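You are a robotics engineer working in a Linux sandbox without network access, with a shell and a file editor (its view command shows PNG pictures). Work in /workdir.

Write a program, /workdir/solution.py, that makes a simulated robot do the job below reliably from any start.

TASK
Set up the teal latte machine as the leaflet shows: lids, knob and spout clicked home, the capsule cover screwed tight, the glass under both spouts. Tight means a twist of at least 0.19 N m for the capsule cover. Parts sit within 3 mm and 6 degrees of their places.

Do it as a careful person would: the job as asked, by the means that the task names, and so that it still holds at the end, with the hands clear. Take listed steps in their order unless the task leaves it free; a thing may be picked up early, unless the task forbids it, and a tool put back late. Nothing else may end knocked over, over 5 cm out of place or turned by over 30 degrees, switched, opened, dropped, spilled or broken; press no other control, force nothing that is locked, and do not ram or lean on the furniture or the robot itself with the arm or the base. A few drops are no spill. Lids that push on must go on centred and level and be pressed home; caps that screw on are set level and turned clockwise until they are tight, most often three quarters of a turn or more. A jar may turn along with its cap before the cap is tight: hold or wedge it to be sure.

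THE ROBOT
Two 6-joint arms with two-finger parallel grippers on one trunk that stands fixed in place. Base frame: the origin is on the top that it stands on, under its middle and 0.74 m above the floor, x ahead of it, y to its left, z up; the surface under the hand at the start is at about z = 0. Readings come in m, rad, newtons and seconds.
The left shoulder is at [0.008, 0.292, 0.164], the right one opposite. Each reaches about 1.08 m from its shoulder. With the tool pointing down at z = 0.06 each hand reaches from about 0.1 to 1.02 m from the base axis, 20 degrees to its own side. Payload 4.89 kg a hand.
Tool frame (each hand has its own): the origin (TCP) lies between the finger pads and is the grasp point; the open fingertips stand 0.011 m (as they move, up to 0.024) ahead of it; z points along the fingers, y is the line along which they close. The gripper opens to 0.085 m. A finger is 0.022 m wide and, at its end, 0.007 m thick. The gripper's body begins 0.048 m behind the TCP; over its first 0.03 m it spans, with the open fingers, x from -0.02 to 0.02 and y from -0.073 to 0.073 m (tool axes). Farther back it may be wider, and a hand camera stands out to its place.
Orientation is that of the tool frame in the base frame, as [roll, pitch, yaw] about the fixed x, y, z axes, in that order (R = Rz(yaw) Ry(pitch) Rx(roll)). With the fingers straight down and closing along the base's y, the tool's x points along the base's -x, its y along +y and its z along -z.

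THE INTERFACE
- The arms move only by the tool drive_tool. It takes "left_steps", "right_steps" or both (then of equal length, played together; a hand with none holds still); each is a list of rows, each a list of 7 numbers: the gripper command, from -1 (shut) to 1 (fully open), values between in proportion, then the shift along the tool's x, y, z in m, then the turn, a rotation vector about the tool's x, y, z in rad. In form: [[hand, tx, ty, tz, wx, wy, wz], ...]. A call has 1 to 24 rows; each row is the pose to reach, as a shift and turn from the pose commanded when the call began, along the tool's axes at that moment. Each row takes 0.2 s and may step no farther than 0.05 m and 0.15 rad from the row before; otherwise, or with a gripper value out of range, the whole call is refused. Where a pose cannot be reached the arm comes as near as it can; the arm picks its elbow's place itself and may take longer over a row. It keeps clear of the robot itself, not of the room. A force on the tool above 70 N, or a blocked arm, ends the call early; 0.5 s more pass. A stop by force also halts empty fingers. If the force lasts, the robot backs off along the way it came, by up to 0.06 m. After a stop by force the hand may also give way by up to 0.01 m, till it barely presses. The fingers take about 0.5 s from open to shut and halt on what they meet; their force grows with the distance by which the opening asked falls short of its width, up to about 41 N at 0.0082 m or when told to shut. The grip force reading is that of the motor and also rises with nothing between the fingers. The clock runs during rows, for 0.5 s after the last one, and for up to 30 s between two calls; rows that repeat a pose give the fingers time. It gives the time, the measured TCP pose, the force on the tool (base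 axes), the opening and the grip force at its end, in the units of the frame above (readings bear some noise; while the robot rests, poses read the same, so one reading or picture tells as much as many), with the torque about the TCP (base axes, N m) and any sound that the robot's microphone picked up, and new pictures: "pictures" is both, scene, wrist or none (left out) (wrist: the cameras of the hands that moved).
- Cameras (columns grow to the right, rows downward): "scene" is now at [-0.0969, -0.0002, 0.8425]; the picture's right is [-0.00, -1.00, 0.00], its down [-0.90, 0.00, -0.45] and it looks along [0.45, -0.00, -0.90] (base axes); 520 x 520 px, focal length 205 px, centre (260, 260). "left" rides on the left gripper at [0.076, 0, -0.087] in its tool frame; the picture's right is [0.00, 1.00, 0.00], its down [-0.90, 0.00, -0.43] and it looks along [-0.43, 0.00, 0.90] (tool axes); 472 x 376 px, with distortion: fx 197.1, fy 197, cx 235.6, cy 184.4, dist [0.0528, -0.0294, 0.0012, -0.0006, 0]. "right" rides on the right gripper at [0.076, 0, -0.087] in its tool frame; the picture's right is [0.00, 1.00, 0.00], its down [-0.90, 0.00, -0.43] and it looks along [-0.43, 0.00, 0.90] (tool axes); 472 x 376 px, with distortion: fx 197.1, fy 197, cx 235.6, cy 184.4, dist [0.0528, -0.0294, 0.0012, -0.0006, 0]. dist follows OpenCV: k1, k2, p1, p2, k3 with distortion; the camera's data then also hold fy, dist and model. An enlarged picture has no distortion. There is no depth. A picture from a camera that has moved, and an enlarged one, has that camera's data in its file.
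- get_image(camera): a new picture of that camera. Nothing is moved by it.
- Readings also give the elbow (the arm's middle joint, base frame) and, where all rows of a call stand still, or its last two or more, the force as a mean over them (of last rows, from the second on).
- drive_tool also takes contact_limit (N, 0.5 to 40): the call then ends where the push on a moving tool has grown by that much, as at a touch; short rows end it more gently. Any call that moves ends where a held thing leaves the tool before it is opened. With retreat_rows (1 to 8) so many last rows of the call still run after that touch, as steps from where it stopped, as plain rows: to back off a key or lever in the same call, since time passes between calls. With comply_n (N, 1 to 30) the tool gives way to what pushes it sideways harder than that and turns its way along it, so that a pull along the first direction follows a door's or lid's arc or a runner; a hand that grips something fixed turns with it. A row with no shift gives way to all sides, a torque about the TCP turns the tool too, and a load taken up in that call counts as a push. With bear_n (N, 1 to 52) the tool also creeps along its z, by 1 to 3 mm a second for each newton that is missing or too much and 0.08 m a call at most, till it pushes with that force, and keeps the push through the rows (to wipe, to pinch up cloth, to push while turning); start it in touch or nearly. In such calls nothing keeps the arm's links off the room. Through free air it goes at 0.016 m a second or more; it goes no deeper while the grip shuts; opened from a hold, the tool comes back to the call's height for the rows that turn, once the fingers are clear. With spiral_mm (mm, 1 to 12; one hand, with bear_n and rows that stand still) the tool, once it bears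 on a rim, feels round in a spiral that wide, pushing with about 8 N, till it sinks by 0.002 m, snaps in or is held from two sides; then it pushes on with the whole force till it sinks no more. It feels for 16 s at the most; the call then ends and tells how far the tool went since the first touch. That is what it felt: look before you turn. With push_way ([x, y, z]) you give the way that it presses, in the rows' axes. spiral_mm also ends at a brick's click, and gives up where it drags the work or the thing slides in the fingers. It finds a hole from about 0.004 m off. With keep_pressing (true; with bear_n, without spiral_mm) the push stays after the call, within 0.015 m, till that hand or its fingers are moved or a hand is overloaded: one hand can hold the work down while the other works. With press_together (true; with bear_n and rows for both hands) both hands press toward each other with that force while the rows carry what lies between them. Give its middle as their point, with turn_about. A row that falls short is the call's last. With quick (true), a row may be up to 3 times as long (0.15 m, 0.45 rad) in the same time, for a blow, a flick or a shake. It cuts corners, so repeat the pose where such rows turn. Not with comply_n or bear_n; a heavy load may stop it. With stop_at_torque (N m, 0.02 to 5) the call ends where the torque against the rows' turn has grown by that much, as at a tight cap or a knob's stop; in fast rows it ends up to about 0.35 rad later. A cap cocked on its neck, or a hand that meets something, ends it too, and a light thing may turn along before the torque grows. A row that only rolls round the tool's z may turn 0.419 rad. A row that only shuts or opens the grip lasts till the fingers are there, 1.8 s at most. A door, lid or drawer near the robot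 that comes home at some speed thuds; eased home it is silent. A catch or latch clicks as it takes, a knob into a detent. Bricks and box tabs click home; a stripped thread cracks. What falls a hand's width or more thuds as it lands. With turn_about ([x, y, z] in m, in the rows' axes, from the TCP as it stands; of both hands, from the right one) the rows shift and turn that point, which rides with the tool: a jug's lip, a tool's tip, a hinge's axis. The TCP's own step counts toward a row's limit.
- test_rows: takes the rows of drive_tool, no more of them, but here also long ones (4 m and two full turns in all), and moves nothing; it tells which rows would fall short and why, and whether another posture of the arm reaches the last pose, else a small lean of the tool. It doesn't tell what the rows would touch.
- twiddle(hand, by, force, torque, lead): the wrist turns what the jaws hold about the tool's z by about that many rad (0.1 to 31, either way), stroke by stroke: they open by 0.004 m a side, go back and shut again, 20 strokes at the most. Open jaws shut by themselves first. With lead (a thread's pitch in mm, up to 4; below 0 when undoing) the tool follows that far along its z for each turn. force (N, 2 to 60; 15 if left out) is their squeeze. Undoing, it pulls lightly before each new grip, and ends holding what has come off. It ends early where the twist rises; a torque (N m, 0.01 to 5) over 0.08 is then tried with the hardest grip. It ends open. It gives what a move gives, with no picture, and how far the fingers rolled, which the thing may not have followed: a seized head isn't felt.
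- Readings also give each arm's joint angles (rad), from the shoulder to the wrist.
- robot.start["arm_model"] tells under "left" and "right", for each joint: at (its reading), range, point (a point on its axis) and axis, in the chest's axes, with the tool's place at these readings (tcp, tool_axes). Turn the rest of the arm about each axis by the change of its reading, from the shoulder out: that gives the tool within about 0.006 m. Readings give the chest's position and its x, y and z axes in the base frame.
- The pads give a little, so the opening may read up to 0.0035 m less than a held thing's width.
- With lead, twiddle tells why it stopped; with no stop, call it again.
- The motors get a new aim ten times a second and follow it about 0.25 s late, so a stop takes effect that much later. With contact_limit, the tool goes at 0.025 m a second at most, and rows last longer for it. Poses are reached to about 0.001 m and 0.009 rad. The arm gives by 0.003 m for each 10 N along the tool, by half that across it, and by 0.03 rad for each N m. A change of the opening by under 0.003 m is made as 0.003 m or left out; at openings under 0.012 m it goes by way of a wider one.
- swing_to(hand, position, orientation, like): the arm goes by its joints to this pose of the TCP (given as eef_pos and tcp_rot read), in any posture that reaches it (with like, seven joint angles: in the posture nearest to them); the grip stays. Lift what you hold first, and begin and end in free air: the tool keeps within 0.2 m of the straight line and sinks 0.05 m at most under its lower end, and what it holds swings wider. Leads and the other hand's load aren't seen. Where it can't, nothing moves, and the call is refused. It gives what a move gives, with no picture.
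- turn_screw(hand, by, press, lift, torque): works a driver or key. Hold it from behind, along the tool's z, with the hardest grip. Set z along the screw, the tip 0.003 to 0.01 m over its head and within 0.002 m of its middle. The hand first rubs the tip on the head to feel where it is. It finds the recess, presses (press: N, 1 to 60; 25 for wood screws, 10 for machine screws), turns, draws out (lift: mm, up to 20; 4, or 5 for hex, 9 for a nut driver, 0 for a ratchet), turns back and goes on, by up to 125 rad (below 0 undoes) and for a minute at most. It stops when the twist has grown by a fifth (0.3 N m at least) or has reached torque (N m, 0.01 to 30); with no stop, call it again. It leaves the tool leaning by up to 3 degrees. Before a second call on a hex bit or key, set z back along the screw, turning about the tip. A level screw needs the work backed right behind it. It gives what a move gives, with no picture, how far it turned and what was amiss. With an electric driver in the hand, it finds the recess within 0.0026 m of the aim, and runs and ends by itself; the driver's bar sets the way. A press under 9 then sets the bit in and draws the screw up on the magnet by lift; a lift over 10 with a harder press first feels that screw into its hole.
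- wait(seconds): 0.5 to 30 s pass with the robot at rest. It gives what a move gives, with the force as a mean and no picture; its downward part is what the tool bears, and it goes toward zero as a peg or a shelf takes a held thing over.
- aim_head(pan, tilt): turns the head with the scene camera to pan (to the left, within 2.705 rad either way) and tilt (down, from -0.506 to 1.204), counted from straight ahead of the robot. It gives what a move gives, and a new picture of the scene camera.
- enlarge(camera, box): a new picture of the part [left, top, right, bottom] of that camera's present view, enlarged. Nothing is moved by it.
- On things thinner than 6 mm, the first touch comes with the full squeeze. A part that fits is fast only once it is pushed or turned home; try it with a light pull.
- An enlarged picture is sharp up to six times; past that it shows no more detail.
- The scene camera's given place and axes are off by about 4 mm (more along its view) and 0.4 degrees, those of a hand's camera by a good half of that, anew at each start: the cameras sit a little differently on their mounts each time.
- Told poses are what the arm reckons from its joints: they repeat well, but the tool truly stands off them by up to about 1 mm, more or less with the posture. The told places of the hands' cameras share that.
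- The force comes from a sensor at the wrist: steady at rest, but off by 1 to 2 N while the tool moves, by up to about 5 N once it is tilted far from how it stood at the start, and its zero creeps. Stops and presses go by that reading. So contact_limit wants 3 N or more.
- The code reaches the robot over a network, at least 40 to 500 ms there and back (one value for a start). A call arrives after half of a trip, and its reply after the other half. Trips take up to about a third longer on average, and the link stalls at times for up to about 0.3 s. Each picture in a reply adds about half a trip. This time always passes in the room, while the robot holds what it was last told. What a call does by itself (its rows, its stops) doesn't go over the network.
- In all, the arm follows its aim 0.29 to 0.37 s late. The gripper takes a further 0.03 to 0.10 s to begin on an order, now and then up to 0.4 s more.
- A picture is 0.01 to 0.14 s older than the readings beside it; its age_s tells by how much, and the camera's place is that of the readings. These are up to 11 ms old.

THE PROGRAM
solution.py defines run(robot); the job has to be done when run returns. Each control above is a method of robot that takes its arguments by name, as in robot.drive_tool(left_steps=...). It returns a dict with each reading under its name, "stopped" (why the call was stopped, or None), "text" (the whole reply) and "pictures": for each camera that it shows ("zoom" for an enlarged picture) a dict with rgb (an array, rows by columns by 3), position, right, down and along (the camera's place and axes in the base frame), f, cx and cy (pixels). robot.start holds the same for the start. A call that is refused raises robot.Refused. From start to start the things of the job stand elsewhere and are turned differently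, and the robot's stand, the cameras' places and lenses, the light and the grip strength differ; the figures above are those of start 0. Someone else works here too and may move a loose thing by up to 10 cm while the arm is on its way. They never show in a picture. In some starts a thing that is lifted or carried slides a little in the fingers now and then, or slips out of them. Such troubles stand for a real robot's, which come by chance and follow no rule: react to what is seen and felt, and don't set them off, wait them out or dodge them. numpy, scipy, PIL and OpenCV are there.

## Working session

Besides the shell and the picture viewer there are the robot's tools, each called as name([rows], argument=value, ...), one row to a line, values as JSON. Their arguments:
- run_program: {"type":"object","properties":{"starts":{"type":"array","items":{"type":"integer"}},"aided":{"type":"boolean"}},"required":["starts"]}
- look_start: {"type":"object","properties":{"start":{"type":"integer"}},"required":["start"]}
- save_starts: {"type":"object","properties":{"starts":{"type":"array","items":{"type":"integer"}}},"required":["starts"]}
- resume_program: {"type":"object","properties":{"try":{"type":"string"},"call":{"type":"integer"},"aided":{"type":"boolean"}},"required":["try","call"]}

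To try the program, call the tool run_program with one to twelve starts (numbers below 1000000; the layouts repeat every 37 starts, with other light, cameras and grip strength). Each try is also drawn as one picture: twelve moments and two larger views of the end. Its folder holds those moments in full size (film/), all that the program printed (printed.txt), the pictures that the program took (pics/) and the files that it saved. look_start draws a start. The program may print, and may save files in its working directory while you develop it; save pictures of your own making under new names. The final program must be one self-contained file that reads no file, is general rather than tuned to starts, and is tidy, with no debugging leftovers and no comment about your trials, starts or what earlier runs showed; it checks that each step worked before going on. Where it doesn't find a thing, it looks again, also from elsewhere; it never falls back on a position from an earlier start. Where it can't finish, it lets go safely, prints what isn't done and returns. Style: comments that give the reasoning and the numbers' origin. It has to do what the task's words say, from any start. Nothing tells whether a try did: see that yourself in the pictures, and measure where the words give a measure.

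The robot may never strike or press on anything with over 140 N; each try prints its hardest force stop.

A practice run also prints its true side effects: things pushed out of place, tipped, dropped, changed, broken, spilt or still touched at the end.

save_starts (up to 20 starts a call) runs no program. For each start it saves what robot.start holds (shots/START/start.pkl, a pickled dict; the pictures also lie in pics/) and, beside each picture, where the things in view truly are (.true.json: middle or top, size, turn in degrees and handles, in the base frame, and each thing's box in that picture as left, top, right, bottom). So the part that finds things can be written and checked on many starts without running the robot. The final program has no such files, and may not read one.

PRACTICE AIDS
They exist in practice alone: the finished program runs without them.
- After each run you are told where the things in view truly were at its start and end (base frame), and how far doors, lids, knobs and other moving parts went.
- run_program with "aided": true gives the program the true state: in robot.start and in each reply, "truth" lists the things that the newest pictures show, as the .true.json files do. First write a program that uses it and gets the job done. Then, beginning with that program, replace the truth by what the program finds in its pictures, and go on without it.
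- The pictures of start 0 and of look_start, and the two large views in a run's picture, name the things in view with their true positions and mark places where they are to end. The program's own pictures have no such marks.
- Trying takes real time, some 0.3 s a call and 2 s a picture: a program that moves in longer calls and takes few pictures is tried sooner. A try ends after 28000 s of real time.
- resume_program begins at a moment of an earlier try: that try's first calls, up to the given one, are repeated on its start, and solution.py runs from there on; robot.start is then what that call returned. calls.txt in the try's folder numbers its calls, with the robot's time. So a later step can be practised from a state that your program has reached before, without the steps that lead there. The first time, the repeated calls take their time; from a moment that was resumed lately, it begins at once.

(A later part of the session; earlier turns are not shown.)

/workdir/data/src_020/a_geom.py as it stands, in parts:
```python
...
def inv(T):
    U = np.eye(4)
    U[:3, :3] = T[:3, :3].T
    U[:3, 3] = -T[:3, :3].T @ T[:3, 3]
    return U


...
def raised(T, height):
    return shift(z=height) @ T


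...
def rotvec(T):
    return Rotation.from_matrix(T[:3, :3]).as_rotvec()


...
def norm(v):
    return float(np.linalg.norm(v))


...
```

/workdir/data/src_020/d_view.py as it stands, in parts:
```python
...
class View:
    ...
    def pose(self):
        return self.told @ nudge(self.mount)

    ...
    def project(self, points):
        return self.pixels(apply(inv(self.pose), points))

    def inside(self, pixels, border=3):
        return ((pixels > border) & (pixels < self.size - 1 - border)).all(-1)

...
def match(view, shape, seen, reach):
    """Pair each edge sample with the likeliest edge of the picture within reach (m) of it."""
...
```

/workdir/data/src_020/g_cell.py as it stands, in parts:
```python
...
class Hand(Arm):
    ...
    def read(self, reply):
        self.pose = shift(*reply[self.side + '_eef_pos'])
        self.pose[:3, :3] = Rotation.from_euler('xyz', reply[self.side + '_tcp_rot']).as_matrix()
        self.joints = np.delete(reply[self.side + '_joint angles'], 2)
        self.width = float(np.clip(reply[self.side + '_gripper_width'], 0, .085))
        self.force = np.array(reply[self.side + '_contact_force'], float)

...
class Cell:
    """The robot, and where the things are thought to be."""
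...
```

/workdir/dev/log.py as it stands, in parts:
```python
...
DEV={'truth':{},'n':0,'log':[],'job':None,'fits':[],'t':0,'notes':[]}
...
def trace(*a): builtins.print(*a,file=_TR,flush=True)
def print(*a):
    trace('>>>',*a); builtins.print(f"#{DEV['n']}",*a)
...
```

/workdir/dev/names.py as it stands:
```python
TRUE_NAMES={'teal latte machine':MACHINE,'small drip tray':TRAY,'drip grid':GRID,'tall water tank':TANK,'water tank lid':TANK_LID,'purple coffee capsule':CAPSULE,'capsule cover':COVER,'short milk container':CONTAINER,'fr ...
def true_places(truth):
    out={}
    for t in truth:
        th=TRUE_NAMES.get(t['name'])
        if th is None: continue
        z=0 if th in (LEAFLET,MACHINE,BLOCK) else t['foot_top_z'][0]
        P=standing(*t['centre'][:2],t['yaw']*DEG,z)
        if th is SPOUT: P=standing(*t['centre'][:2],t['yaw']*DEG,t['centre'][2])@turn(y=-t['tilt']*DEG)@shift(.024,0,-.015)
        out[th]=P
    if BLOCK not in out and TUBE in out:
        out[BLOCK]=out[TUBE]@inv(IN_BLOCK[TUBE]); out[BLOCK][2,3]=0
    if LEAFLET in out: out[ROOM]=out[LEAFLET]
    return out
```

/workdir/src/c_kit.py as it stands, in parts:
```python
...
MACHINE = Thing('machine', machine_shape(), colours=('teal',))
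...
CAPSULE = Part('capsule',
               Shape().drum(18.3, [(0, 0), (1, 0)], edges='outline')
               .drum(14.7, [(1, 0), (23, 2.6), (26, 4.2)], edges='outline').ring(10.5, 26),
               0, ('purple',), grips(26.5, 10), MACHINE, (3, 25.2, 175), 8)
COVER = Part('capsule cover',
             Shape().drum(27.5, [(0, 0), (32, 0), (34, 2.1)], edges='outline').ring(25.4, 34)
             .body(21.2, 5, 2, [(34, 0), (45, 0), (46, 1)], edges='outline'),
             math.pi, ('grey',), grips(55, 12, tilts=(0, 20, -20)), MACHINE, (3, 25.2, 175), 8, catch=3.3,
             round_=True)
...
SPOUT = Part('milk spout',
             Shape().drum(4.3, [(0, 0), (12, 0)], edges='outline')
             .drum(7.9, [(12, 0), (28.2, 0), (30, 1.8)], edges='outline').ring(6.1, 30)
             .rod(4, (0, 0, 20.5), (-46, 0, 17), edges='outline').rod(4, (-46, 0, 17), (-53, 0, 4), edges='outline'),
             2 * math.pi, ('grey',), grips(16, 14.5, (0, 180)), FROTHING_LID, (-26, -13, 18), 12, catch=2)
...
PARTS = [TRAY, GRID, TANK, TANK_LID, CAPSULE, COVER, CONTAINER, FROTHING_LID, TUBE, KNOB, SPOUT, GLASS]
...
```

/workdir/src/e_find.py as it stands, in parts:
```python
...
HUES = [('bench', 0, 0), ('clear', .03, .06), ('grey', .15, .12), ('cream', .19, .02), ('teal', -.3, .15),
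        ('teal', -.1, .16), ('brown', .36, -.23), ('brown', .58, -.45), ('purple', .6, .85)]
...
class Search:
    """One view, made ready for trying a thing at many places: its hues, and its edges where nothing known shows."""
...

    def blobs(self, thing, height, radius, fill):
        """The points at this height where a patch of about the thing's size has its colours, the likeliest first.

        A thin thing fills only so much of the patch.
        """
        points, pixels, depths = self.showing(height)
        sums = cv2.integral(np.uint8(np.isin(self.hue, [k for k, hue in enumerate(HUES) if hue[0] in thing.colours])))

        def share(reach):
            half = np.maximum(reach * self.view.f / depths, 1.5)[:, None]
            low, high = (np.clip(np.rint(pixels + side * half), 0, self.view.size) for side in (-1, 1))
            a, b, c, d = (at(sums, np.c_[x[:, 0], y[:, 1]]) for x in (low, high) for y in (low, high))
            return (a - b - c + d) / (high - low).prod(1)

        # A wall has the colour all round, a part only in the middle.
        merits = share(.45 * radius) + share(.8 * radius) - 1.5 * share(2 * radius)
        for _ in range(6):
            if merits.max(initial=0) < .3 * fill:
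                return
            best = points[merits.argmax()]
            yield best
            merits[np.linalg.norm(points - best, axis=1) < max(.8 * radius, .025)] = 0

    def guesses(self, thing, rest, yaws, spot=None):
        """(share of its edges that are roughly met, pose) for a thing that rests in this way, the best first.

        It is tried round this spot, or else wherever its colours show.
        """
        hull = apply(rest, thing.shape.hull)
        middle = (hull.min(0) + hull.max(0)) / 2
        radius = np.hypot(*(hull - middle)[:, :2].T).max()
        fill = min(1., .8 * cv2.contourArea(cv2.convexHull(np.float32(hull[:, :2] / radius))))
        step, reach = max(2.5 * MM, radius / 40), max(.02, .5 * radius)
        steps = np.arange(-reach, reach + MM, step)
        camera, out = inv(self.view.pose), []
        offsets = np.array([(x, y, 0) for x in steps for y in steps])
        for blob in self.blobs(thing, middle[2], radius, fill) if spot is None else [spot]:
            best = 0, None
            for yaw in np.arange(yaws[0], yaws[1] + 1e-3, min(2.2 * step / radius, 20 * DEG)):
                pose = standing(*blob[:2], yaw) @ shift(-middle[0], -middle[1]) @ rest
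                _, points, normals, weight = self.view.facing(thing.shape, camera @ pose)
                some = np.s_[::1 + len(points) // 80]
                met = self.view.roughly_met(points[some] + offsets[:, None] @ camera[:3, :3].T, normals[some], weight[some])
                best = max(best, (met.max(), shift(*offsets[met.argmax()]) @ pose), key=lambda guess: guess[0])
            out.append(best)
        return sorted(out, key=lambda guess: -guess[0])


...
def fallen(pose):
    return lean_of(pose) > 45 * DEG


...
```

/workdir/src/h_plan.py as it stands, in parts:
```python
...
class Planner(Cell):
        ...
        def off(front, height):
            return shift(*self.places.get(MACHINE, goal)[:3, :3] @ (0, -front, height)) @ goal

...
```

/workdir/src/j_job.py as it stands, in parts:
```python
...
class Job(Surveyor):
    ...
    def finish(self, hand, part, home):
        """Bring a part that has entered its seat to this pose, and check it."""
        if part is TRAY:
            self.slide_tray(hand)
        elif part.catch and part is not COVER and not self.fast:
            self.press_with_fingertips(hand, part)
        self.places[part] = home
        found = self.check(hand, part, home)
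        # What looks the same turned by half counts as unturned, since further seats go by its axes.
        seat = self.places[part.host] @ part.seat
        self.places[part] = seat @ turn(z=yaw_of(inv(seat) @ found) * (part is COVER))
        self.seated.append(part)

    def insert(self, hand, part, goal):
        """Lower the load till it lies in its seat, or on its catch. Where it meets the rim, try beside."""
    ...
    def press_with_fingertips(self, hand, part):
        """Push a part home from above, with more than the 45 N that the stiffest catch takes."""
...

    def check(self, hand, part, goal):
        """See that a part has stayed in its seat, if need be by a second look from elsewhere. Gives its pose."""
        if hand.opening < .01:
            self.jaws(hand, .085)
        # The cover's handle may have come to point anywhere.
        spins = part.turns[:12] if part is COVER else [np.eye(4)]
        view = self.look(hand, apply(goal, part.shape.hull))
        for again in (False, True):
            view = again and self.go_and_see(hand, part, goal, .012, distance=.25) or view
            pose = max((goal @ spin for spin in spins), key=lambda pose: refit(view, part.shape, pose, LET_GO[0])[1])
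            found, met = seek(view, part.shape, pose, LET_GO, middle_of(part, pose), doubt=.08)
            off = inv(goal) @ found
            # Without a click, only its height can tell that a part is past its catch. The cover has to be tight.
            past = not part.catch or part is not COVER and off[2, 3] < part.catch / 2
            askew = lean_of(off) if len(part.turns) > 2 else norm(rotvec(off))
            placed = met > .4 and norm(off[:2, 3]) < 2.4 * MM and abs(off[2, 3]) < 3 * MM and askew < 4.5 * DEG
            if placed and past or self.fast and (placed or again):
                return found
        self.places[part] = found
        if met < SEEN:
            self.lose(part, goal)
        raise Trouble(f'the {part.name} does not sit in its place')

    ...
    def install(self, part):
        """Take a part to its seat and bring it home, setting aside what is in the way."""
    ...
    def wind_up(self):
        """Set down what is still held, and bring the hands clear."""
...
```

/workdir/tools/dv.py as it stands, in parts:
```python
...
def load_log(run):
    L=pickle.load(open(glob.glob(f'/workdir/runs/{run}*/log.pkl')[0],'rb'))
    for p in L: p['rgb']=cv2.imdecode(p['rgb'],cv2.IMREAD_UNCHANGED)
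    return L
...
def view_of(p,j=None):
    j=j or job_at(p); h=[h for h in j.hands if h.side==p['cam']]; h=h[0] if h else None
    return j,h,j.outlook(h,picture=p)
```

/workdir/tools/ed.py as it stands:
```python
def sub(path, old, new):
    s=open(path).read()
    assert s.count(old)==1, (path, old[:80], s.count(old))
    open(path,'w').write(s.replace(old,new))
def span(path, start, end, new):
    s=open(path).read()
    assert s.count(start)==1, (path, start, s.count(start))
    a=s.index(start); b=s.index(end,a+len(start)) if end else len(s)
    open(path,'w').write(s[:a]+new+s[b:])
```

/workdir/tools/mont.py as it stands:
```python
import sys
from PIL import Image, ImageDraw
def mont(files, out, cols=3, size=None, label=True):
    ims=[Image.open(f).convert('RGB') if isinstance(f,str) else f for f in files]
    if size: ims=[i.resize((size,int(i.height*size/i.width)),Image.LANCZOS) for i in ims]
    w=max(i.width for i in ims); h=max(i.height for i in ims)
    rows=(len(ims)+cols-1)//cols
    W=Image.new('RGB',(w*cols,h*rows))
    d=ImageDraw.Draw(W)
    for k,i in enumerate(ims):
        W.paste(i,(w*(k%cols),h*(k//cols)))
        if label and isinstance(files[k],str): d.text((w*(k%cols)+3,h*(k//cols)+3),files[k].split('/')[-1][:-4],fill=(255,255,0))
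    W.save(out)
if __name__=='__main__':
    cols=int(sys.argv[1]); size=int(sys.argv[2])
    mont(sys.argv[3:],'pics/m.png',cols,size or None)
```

```bash
cd /workdir && sed -n '/== take capsule \[/,$p' runs/021_start22/trace.txt | cut -c1-200 | grep -v "review\|^        0" | head -50; cat dev/sabo.py dev/cases1.py dev/cases2.py
```

```text
#262 t=420 == take capsule [left cost 3.6 tilt 0 w 26]
    #265 measure capsule met 0.78 moved [-0.87 -1.22  0.04] [-0.   -0.01  0.05] vs truth [-0.6  -0.45 -0.11] -0.0
    #268 measure capsule met 0.75 moved [-0.25  0.06  0.03] [-0.   -0.01 -0.02] vs truth [-0.86 -0.39 -0.12] -0.0
    #271 measure_load capsule met 0.90 moved [ 1.   -0.04 -0.12] [ 0.3  -1.68 -0.6 ] vs truth [ 0.15 -0.08  0.03] -0.0
#276 t=438 == hand_on capsule [left cost 3.6 tilt 0 w 26] 
#276 t=438 == put capsule [left cost 2.7 tilt 0 w 26]
#277 t=438 == lose capsule 
    #277 t=442 drive_tool left p=[238.1   7.2 193.9] F=[ 0.4 -0.8 -0.4] M=[ 0.14  0.08 -0.02] w=22.3 ff=0.0 heard: thud | stopped in row 6 (left hand): the held thing left the tool; the commanded pose
>>> Trouble: the capsule has slipped out of the fingers.
#277 t=442 == back_off
    #284 identify capsule -> 0.44 capsule [249.14  -1.02  17.8 ] lean 106 vs truth [12.14 -8.02 31.8 ] -0.0
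#286 t=448 == tiles
    #292 search 4 rests, 7 views, 1.2 s
#292 t=448 == go_and_see right capsule  
    #294 identify capsule -> 0.56 capsule [248.98   1.98  17.8 ] lean 106 vs truth [11.98 -5.02 31.8 ] -0.0
#294 t=456 == take capsule [left cost 7.8 tilt -60 w 26]
    #298 identify capsule -> 0.70 capsule [250.12   0.63  17.8 ] lean 106 vs truth [13.12 -6.37 31.8 ] 0.0
    #298 measure capsule met 0.79 moved [ 1.14 -1.36  0.07] [-1.13  0.01 -0.32] vs truth [13.12 -6.37 31.87] 0.0
    #298 measure capsule met 0.79 moved [1.41 2.36 0.17] [-6.86  0.01 -1.93] vs truth [12.97 -6.29 31.98] -0.0
    #298 measure capsule met 0.50 moved [-0.86  0.38  0.04] [-0. -0. -0.] vs truth [ 3.78 -1.72 40.04] 0.0
    #298 measure capsule met 0.52 moved [ 3.48 -9.65  0.09] [ 1.26 -0.    0.35] vs truth [ 3.15 -3.05 31.89] 0.0
    #298 measure capsule met 0.79 moved [ 1.14 -1.36  0.07] [-1.13  0.01 -0.32] vs truth [13.12 -6.37 31.87] 0.0
    #301 measure capsule met 0.77 moved [-2.08  0.77  1.22] [0.56 0.   0.16] vs truth [11.04 -5.6  33.02] -0.0
    #308 measure_load capsule met 0.87 moved [ 1.63 -0.1   1.  ] [-0.17  0.64 -0.12] vs truth [10.69 -5.89 32.72] -0.0
#314 t=484 == hand_on capsule [left cost 7.8 tilt -60 w 26] 
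#314 t=484 == put capsule [left cost 5.3 tilt -60 w 26]
#316 t=491 == lose capsule 
    #316 t=495 drive_tool left p=[367.4  30.3 249.3] F=[-0.9  0.  -1.1] M=[ 0.11 -0.05 -0.11] w=19.2 ff=0.1 heard: thud | stopped in row 9 (left hand): the held thing left the tool; the commanded pose
>>> Trouble: the capsule has slipped out of the fingers.
#316 t=495 == back_off
#324 t=500 == tiles
    #330 search 4 rests, 7 views, 0.7 s
#330 t=500 == go_and_see right patch  
    #332 search 4 rests, 1 views, 0.1 s
#332 t=505 == go_and_see right patch  
    #334 search 4 rests, 1 views, 0.1 s
#334 t=508 == go_and_see left patch  
    #337 search 4 rests, 1 views, 0.1 s
#337 t=514 == go_and_see left patch  
    #339 search 4 rests, 1 views, 0.1 s
#339 t=517 == go_and_see right patch  
    #342 search 4 rests, 1 views, 0.1 s
#342 t=523 == go_and_see right patch  
    #346 search 4 rests, 1 views, 0.1 s
#346 t=532 == go_and_see right patch  
    #348 search 4 rests, 1 views, 0.1 s
#348 t=536 == go_and_see left patch  
    #352 search 4 rests, 1 views, 0.1 s
#352 t=548 == go_and_see left patch  
    #354 search 4 rests, 1 views, 0.1 s
LAYOUT_M={0: [0.373, -0.061], 1: [0.397, -0.015], 2: [0.357, 0.035], 3: [0.373, 0.084], 4: [0.345, 0.083], 5: [0.407, 0.072], 6: [0.395, 0.083], 7: [0.385, 0.027], 8: [0.306, -0.015], 9: [0.421, -0.066], 10: [0.351, -0.01], 11: [0.406, 0.102]}

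def _layout():
    c=DEV['truth']['teal latte machine']['centre'][:2]
    return min(LAYOUT_M,key=lambda i:norm(np.subtract(LAYOUT_M[i],c)))
def _spill(job,hand,tilt):
    part=hand.load[0]; trace(f"#{DEV['n']} == SPILL {part.name} {tilt}")
    for spot in itertools.islice(job.spots(part,hand.load_pose,part.falls[0][0]),0,None,8):
        tools=[]
        for z in (.06,.09,.12,.16):
            for yaw in range(0,360,30):
                for s in (1,-1):
                    T=tool_at((*spot[:2,3],z),yaw*DEG,s*min(tilt,130)*DEG,hand.width); q=hand.solve(T)[0]
                    if np.isfinite(q).all() and job.space(hand).gaps(q,.085,hand.load)[0]>.012: tools.append((z*30+np.abs(q-hand.joints).sum()*.3-lean_of(T@hand.load[1]),q))
        for _,q in sorted(tools,key=lambda t:t[0])[:12]:
            if job.route(hand,q) is not None:
                job.gets_to(hand,[q])
                job.robot.drive_tool(**{hand.side+'_steps':[[1,0,0,0,0,0,0]]*5})
                job.drive(hand,[hand.pose]*3)
                return
    trace('no way to spill')
_take=Job.take
def _take_and_spill(self,plan):
    _take(self,plan)
    tilt=DEV['spill'].pop(plan.part,None)
    if tilt: _spill(self,plan.hand,tilt)
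Job.take=_take_and_spill
def _rest(part,att):
    p=copy.copy(part); p.falls=[]; Part.may_fall(p,[att],[]); return p.falls[0][0]
def _lay_plan(job,part,att):
    old=part.grips; part.grips=old+part.fallen_grips+(grips(43,13.5,(90,),(60,-60,68,-68))+grips(55,6.5,(0,),(60,-60,68,-68)) if part is TANK_LID else [])
    try: return job.aside(part,bool,_rest(part,att))
    finally: part.grips=old
def _lay(job,part,atts):
    for att in atts:
        job.survey(part); trace(f"#{DEV['n']} == LAY {part.name} {att}")
        plan=_lay_plan(job,part,att)
        if not plan and fallen(job.places[part]):
            plan=next(filter(None,(job.aside(part,lambda places:(s:=copy.copy(job),setattr(s,'places',places),_lay_plan(s,part,att))[2],r) for r,_ in part.falls if abs(lean_of(r)-lean_of(job.places[part]))<.1)),None)
            if plan: job.take(plan); job.hand_on(plan,0); job.survey(part); plan=_lay_plan(job,part,att)
        if not plan: print('cannot lay',part.name,att); return
        job.take(plan); job.hand_on(plan,0)
    job.hunches=[]; job.dropped.add(part); job.lose(part,standing(*plan.spot[:2,3]+(.04,.03),0)); job.retire(*job.hands)
    job.call('get_image',camera='scene'); t=[t for n,t in DEV['truth'].items() if TRUE_NAMES.get(n) is part][0]
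    print('LAID',part.name,t['centre'],t.get('tilt'))
def _run(robot):
    order,DEV['spill']=CASES.get(_layout(),(PARTS,{})); DEV['spill']=dict(DEV['spill'])
    job=Job(robot)
    for part in order:
        if part.host is MACHINE or part.host in job.seated:
            try:
                if isinstance(DEV['spill'].get(part),list):
                    try: _lay(job,part,DEV['spill'].pop(part))
                    except Trouble as trouble: print('while laying:',trouble); job.wind_up()
                job.install(part)
            except Trouble as trouble:
                print(f'Giving up: {trouble}.'); job.wind_up()
            except Exception:
                trace(traceback.format_exc()); builtins.print(traceback.format_exc()[-500:]); job.wind_up()
    job.wind_up()
    print('Not fitted:',[part.name for part in order if part not in job.seated])
MILK=[CONTAINER,FROTHING_LID,TUBE,KNOB,SPOUT]
SIDE,HEAD=(0,90,0),(0,180,0)
CASES={0:(MILK,{KNOB:[SIDE],SPOUT:[(90,0,4.3)]}),
 1:([CAPSULE,COVER],{CAPSULE:[(0,105.7,0)],COVER:[(0,90,45)]}),
 2:(MILK[:2]+[SPOUT],{FROTHING_LID:[SIDE],SPOUT:60}),
 3:(MILK,{KNOB:[SIDE,HEAD],SPOUT:[(-90,0,-4.3)]}),
 4:([CAPSULE,COVER],{CAPSULE:[(0,105.7,0),HEAD],COVER:[(0,90,90),(0,150,90)]}),
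 5:([TRAY,GRID,GLASS],{GLASS:[(0,86,0)],TRAY:[(90,0,0)]}),
 6:([TANK,TANK_LID,CONTAINER],{TANK_LID:[(112,0,0)],CONTAINER:[SIDE]}),
 7:([TRAY,GRID,GLASS],{GLASS:[(0,86,0),HEAD],GRID:[(105,0,0)]}),
 8:(MILK,{FROTHING_LID:[SIDE,(180,0,0)],TUBE:60,SPOUT:60}),
 9:([TRAY,TANK,TANK_LID],{TRAY:[(90,0,0),(180,0,0)],TANK:[SIDE],TANK_LID:80}),
}
MILK=[CONTAINER,FROTHING_LID,TUBE,KNOB,SPOUT]
CASES={i:(MILK,{SPOUT:60} if i%2 else {}) for i in range(12)}
_ins=Job.insert
def _off_insert(self,hand,part,goal):
    if part is SPOUT and not _layout()%2:
        trace('OFFSET'); goal=goal@turn(z=(6 if _layout()%4 else -8)*DEG)
    return _ins(self,hand,part,goal)
Job.insert=_off_insert
_wrap('straighten',True)
_st=Job.straighten
def _st2(self,plan):
    DEV['all']=True
    try: _st(self,plan)
    finally: DEV['all']=False
Job.straighten=_st2
```

```bash
cd /workdir && cat > dev/u11.py <<'E'
exec(open('/workdir/tools/dv.py').read())
L=load_log('021_start22'); ims=[]
for p in L:
    if p['n']>316 and 'purple coffee capsule' in p['seen'] and len(ims)<6:
        t=p['truth']['purple coffee capsule']; j,h,v=view_of(p)
        px=v.project(np.array([t['centre']]))[0]
        if not v.inside(px[None],30)[0]: continue
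        s=Search(v); q=s.view.project(np.array([t['centre']])+(0,0,.013))[0].astype(int)
        names=Counter(HUES[k][0] for k in s.hue[q[1]-5:q[1]+6,q[0]-5:q[0]+6].ravel())
        print(p['n'],p['cam'],t['centre'],t['tilt'],names)
        x,y=px.astype(int); ims.append(Image.fromarray(v.rgb[max(0,y-60):y+60,max(0,x-60):x+60]))
mont(ims,'pics/m.png',3,360)
E
python3 dev/u11.py
```

```text
318 right [0.351, -0.173, 0.013] 177 Counter({'grey': 121})
322 right [0.35, -0.175, 0.013] 180 Counter({'grey': 121})
324 scene [0.35, -0.175, 0.013] 180 Counter({'grey': 121})
328 scene [0.35, -0.175, 0.013] 180 Counter({'grey': 121})
332 right [0.35, -0.175, 0.013] 180 Counter({'grey': 121})
342 right [0.35, -0.175, 0.013] 180 Counter({'grey': 120, 'cream': 1})
```

View /workdir/pics/m.png

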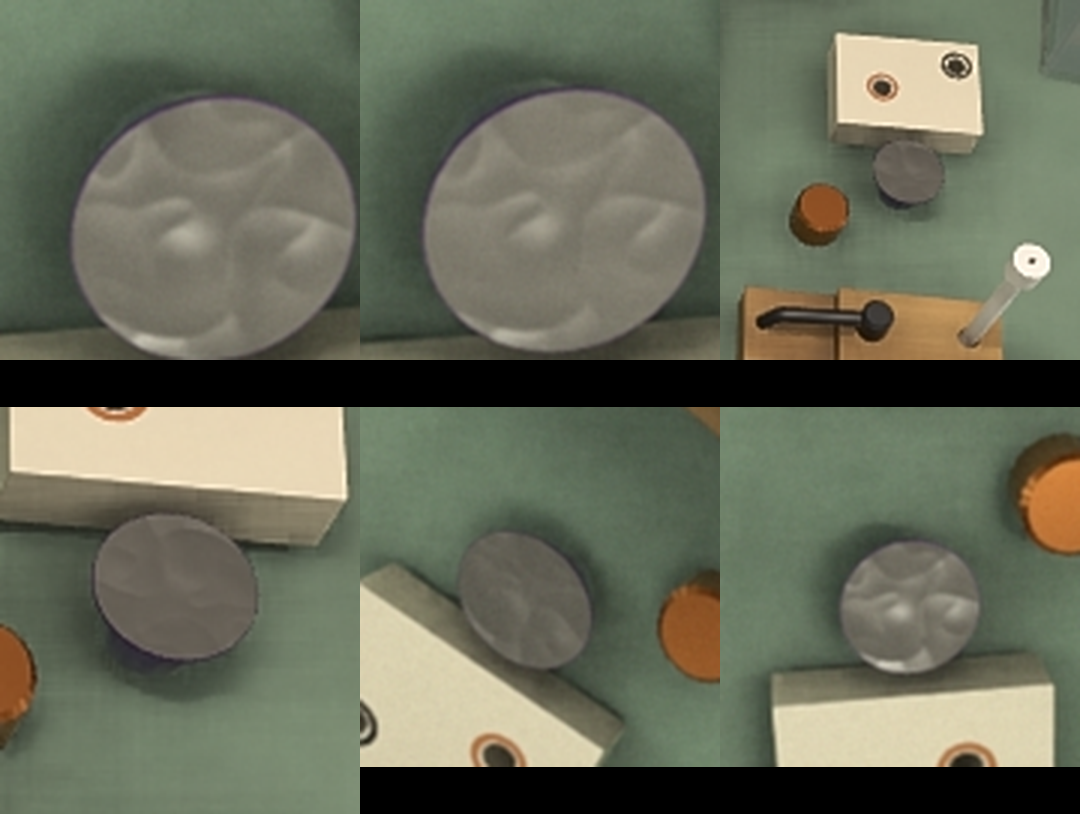

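```bash
cd /workdir && python3 - <<'E'
import sys; sys.path.insert(0,'tools')
from ed import *
sub('src/e_find.py','''    def blobs(self, thing, height, radius, fill):
        """The points at this height where a patch of about the thing's size has its colours, the likeliest first.
''','''    def blobs(self, colours, height, radius, fill):
        """The points at this height where a patch of about this radius has these colours, the likeliest first.
''')
sub('src/e_find.py','''if hue[0] in thing.colours])))''','''if hue[0] in colours])))''')
sub('src/e_find.py','''        for blob in self.blobs(thing, middle[2], radius, fill) if spot is None else [spot]:''','''        # The capsule's underside is of grey foil.
        colours = thing.colours + ('grey',) * (thing is CAPSULE and fallen(rest))
        for blob in self.blobs(colours, middle[2], radius, fill) if spot is None else [spot]:''')
E
python3 - <<'E'
import glob,re,os
for d in sorted(glob.glob('/workdir/runs/*/trace.txt')):
    T=open(d).read().split('\n'); sab='SPILL' in ''.join(T) or 'LAY' in ''.join(T)
    ev=[]; last=''
    for k,l in enumerate(T):
        m=re.search(r'== (take|put|set_down|SPILL|LAY) (.*)',l)
        if m: last=m[1]
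        if 'slipped out' in l:
            prev=[x for x in T[k-3:k] if 'drive_tool' in x]
            if last=='SPILL': continue
            p=re.search(r'p=\[(.*?)\]',prev[-1])[1] if prev else ''
            row=re.search(r'row (\d+)',prev[-1]) if prev else None
            ev.append(f"{l.split('the ')[1].split(' has')[0]}@{last} z{p.split()[-1] if p else ''} r{row[1] if row else ''}")
    if ev:
        pr=open(d.replace('trace','printed')).read()
        print(os.path.basename(os.path.dirname(d)),'SAB' if sab else '',ev,'OK' if 'is set up' in pr else re.findall(r'Not fitted:.{0,40}',pr))
E
```

```text
013_start74  ['tank lid@put z185.1 r13', 'tank lid@set_down z224. r19'] ['Not fitted: tank lid, capsule, capsule cover, milk ']
013_start84  ['tank lid@put z272.5 r11'] ['Not fitted: frothing lid, suction tube, froth knob,']
014_start74  ['capsule@put z220.4 r1'] OK
014_start80  ['tank lid@put z187. r6'] OK
014_start81  ['frothing lid@put z122.5 r5'] ['Not fitted: suction tube, froth knob, milk spout, g']
014_start82  ['froth knob@put z168.7 r10'] ['Not fitted: froth knob, milk spout, glass.']
015_start111 SAB ['milk container@take z139.8 r9'] ['Not fitted: []']
016_start151 SAB ['froth knob@set_down z77.2 r8', 'milk spout@take z27.7 r1', 'milk spout@set_down z57. r13', 'milk spout@put z189. r6', 'milk spout@put z58.5 r1'] ["Not fitted: ['milk spout']"]
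016_start153 SAB ['drip tray@set_down z70.6 r6', 'drip tray@take z116.6 r9', 'drip tray@take z113.1 r7'] ["Not fitted: ['drip tray', 'drip grid', 'glass']"]
016_start155 SAB ['drip tray@take z69.1 r7', 'drip tray@set_down z92.5 r5', 'drip grid@set_down z257.9 r24'] ["Not fitted: ['drip grid', 'glass']"]
016_start156 SAB ['frothing lid@take z75. r7', 'frothing lid@put z118.7 r4', 'frothing lid@take z68.4 r5'] ["Not fitted: ['milk spout']"]
016_start157 SAB ['drip tray@set_down z99.3 r7'] ["Not fitted: ['drip tray']"]
017_start191  ['capsule cover@take z91.5 r9'] OK
017_start193  ['drip tray@put z193. r6', 'drip tray@put z138.2 r4'] OK
017_start194  ['milk container@put z214.3 r4'] OK
017_start196  ['capsule cover@set_down z55. r6'] OK
020_start232  ['milk container@take z137.8 r8', 'milk container@put z264.1 r6'] ["Not fitted: ['milk container', 'frothing lid', 'suc"]
021_start19  ['drip grid@put z98. r7', 'tank lid@take z70.8 r7', 'tank lid@put z128.7 r4'] OK
021_start22  ['capsule@put z193.9 r6', 'capsule@put z249.3 r9'] ['Not fitted: capsule, capsule cover, milk container,']
021_start23  ['drip grid@put z112.8 r11'] OK
```

```bash
cd /workdir && for d in runs/02[01]_*; do grep -q "is set up" $d/printed.txt && echo $(basename $d) $(grep "^final" $d/trace.txt | python3 -c "
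import sys,re
import numpy as np
o=[]
for l in sys.stdin:
    m=re.match(r'final (.*) \[(.*)\] (.*)',l); v=np.array(m[2].split(),float); y=float(m[3])
    if 'spout' in m[1] or abs(y)>1.5 or np.linalg.norm(v)>1.8: o.append(f'{m[1].split()[-1]} {np.linalg.norm(v):.1f}mm {y:.0f}deg')
print('; '.join(o))"); done; grep -h spoutyaw runs/021_start1[5679]/trace.txt | head -30
```

```text
021_start12 grid 2.1mm 0deg; container 2.0mm 0deg; lid 2.0mm -1deg; tube 2.2mm -0deg; spout 2.1mm 0deg
021_start13 spout 1.0mm 0deg; glass 2.2mm -0deg
021_start15 grid 2.1mm 1deg; tank 2.0mm 0deg; lid 2.0mm 1deg; spout 1.6mm 0deg; glass 2.1mm -0deg
021_start16 spout 1.7mm -4deg
021_start17 spout 1.1mm 0deg
021_start19 spout 1.4mm -1deg
021_start20 grid 1.9mm 0deg; container 1.8mm 0deg; lid 1.8mm 0deg; tube 2.4mm 0deg; knob 1.8mm 0deg; spout 1.6mm 0deg
021_start21 container 1.9mm 0deg; lid 1.9mm 0deg; spout 1.4mm 1deg; glass 1.9mm 0deg
021_start23 spout 1.7mm 0deg
    #450 spoutyaw press 0 fresh
    #451 spoutyaw press 0 fresh
    #452 spoutyaw press 0 fresh
    #453 spoutyaw let_go 0 fresh
    #454 spoutyaw let_go 0 fresh
    #535 spoutyaw press -1 fresh
    #536 spoutyaw press -1 fresh
    #537 spoutyaw press -1 fresh
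    #538 spoutyaw press -1 fresh
    #539 spoutyaw let_go -4 fresh
    #540 spoutyaw let_go -4 fresh
    #541 spoutyaw press_with_fingertips -4 fresh
    #542 spoutyaw press_with_fingertips -4 fresh
    #543 spoutyaw press_with_fingertips -4 fresh
    #544 spoutyaw press_with_fingertips -4 fresh
    #545 spoutyaw press -4 fresh
    #546 spoutyaw press -4 fresh
    #547 spoutyaw press -4 fresh
    #548 spoutyaw press -4 fresh
    #549 spoutyaw press -4 fresh
    #550 spoutyaw press_with_fingertips -4 fresh
    #1656 spoutyaw press 0 fresh
    #1657 spoutyaw press 0 fresh
    #1658 spoutyaw press 0 fresh
    #1659 spoutyaw let_go 0 fresh
    #1660 spoutyaw let_go 0 fresh
    #545 spoutyaw press -1 fresh
    #546 spoutyaw press 0 fresh
    #547 spoutyaw press 0 fresh
    #548 spoutyaw press 0 fresh
```

```bash
cd /workdir && python3 - <<'E'
import sys; sys.path.insert(0,'tools')
from ed import *
sub('src/j_job.py','''        elif part.catch and part is not COVER and not self.fast:
            self.press_with_fingertips(hand, part)
''','''        elif part.catch and part is not COVER and not self.fast:
            # The spout may swing as the fingers let go, and once it has clicked it can't be turned any more.
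            if part is SPOUT:
                self.check(hand, part, home, pressed=False)
            self.press_with_fingertips(hand, part)
''')
sub('src/j_job.py','''    def check(self, hand, part, goal):''','''    def check(self, hand, part, goal, pressed=True):''')
sub('src/j_job.py','''        spins = part.turns[:12] if part is COVER else [np.eye(4)]
''','''        spins = part.turns[:12] if part is COVER else [np.eye(4)]
        goal = goal if pressed else raised(goal, part.catch)
''')
sub('src/j_job.py','''            past = not part.catch or part is not COVER and off[2, 3] < part.catch / 2
''','''            past = not (part.catch and pressed) or part is not COVER and off[2, 3] < part.catch / 2
''')
sub('src/j_job.py','''            if placed and past or self.fast and (placed or again):
                return found
        self.places[part] = found
''','''            if placed and (past or self.fast):
                return found
        if self.fast:
            print(f'The {part.name} is fast, but the pictures do not show it squarely in its place.')
            return found
        self.places[part] = found
''')
E
cat > dev/slips.py <<'E'

import random as _random
_R=_random.Random()
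_drive=Cell.drive
def _drive_and_slip(self,hand,poses,**o):
    part=hand.load and hand.load[0]
    stage=DEV.get('stage')
    doom=DEV['doom'].get(part)
    if doom and stage==doom[0] and len(poses)>7 and o.get('contact_limit',9)>5 and DEV.get('carry'):
        del DEV['doom'][part]
        k=max(2,min(len(poses)-4,int(len(poses)*doom[1])))
        first=k//20*20
        if first: _drive(self,hand,poses[:first],**o)
        steps=[inv(hand.pose)@p for p in poses[first:k+3]]
        rows=[[(hand.opening if first+i<k-1 else min(.085,hand.width+.006))/.0425-1,*map(float,s[:3,3]),*map(float,rotvec(s))] for i,s in enumerate(steps)]
        rows+=[rows[-1]]*(len(rows)<24)
        self.robot.drive_tool(**{hand.side+'_steps':rows})
        r=self.robot.drive_tool(**{hand.side+'_steps':[[min(.085,hand.width+.012)/.0425-1,0,0,0,0,0,0]]*4})
        hand.read(r)
        trace(f"#{DEV['n']} == SPILL {part.name} {stage} row {k} of {len(poses)} at {hand.pose[:3,3]*1e3}")
        try: return _drive(self,hand,[hand.pose]*3)
        finally:
            tr=[t for c in ('scene',hand.side) for t in self.robot.get_image(camera=c).get('truth') or [] if TRUE_NAMES.get(t['name']) is part]
            DEV['spilt'].append(f"{part.name} from z{hand.pose[2,3]*1e3:.0f} -> "+(f"{np.round(np.array(tr[0]['centre'])*1e3).astype(int).tolist()} foot {tr[0]['foot_top_z'][0]*1e3:.0f} tilt {tr[0]['tilt']}" if tr else '?'))
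            trace('    landed',DEV['spilt'][-1])
    return _drive(self,hand,poses,**o)
Cell.drive=_drive_and_slip
_travel=Cell.travel
def _travel2(self,*a,**k):
    DEV['carry']=True
    try: return _travel(self,*a,**k)
    finally: DEV['carry']=False
Cell.travel=_travel2
_take3=Job.take
def _take4(self,plan):
    g=Job.grasp
    def g2(s,p): g(s,p); DEV['carry']=True
    Job.grasp=g2
    try: return _take3(self,plan)
    finally: Job.grasp=g; DEV['carry']=False
Job.take=_take4
def print(*a):
    trace('>>>',*a)
    if 'slipped' not in a[0]: DEV['said'].append(a[0].replace('Trouble: the ',''))
def _run(robot):
    _R.seed(int(robot.start['pictures']['scene']['rgb'].sum()))
    DEV['doom']={p:(('take',_R.uniform(.5,.9)) if _R.random()<.15 else ('put',_R.random())) for p in PARTS if _R.random()<RATE}
    job=Job(robot)
    for part in PARTS:
        if part.host is MACHINE or part.host in job.seated:
            DEV['spilt']=[]; DEV['said']=[]; n,t=DEV['n'],DEV['t']
            try: job.install(part)
            except Trouble as trouble: job.wind_up()
            except Exception:
                trace(traceback.format_exc()); builtins.print(traceback.format_exc()[-500:]); job.wind_up()
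            job.failures[MACHINE]=0
            if DEV['spilt'] or part not in job.seated or DEV['said']:
                builtins.print('OK  ' if part in job.seated else 'FAIL',f"#{n} {DEV['t']-t:.0f}s",'; '.join(DEV['spilt']) or part.name,[f'{k[:60]} x{v}' for k,v in Counter(DEV['said']).items()][:4] or '')
    job.wind_up()
RATE=.5
E
python3 tools/build.py names log slips
```

```text
built 2602 lines
```

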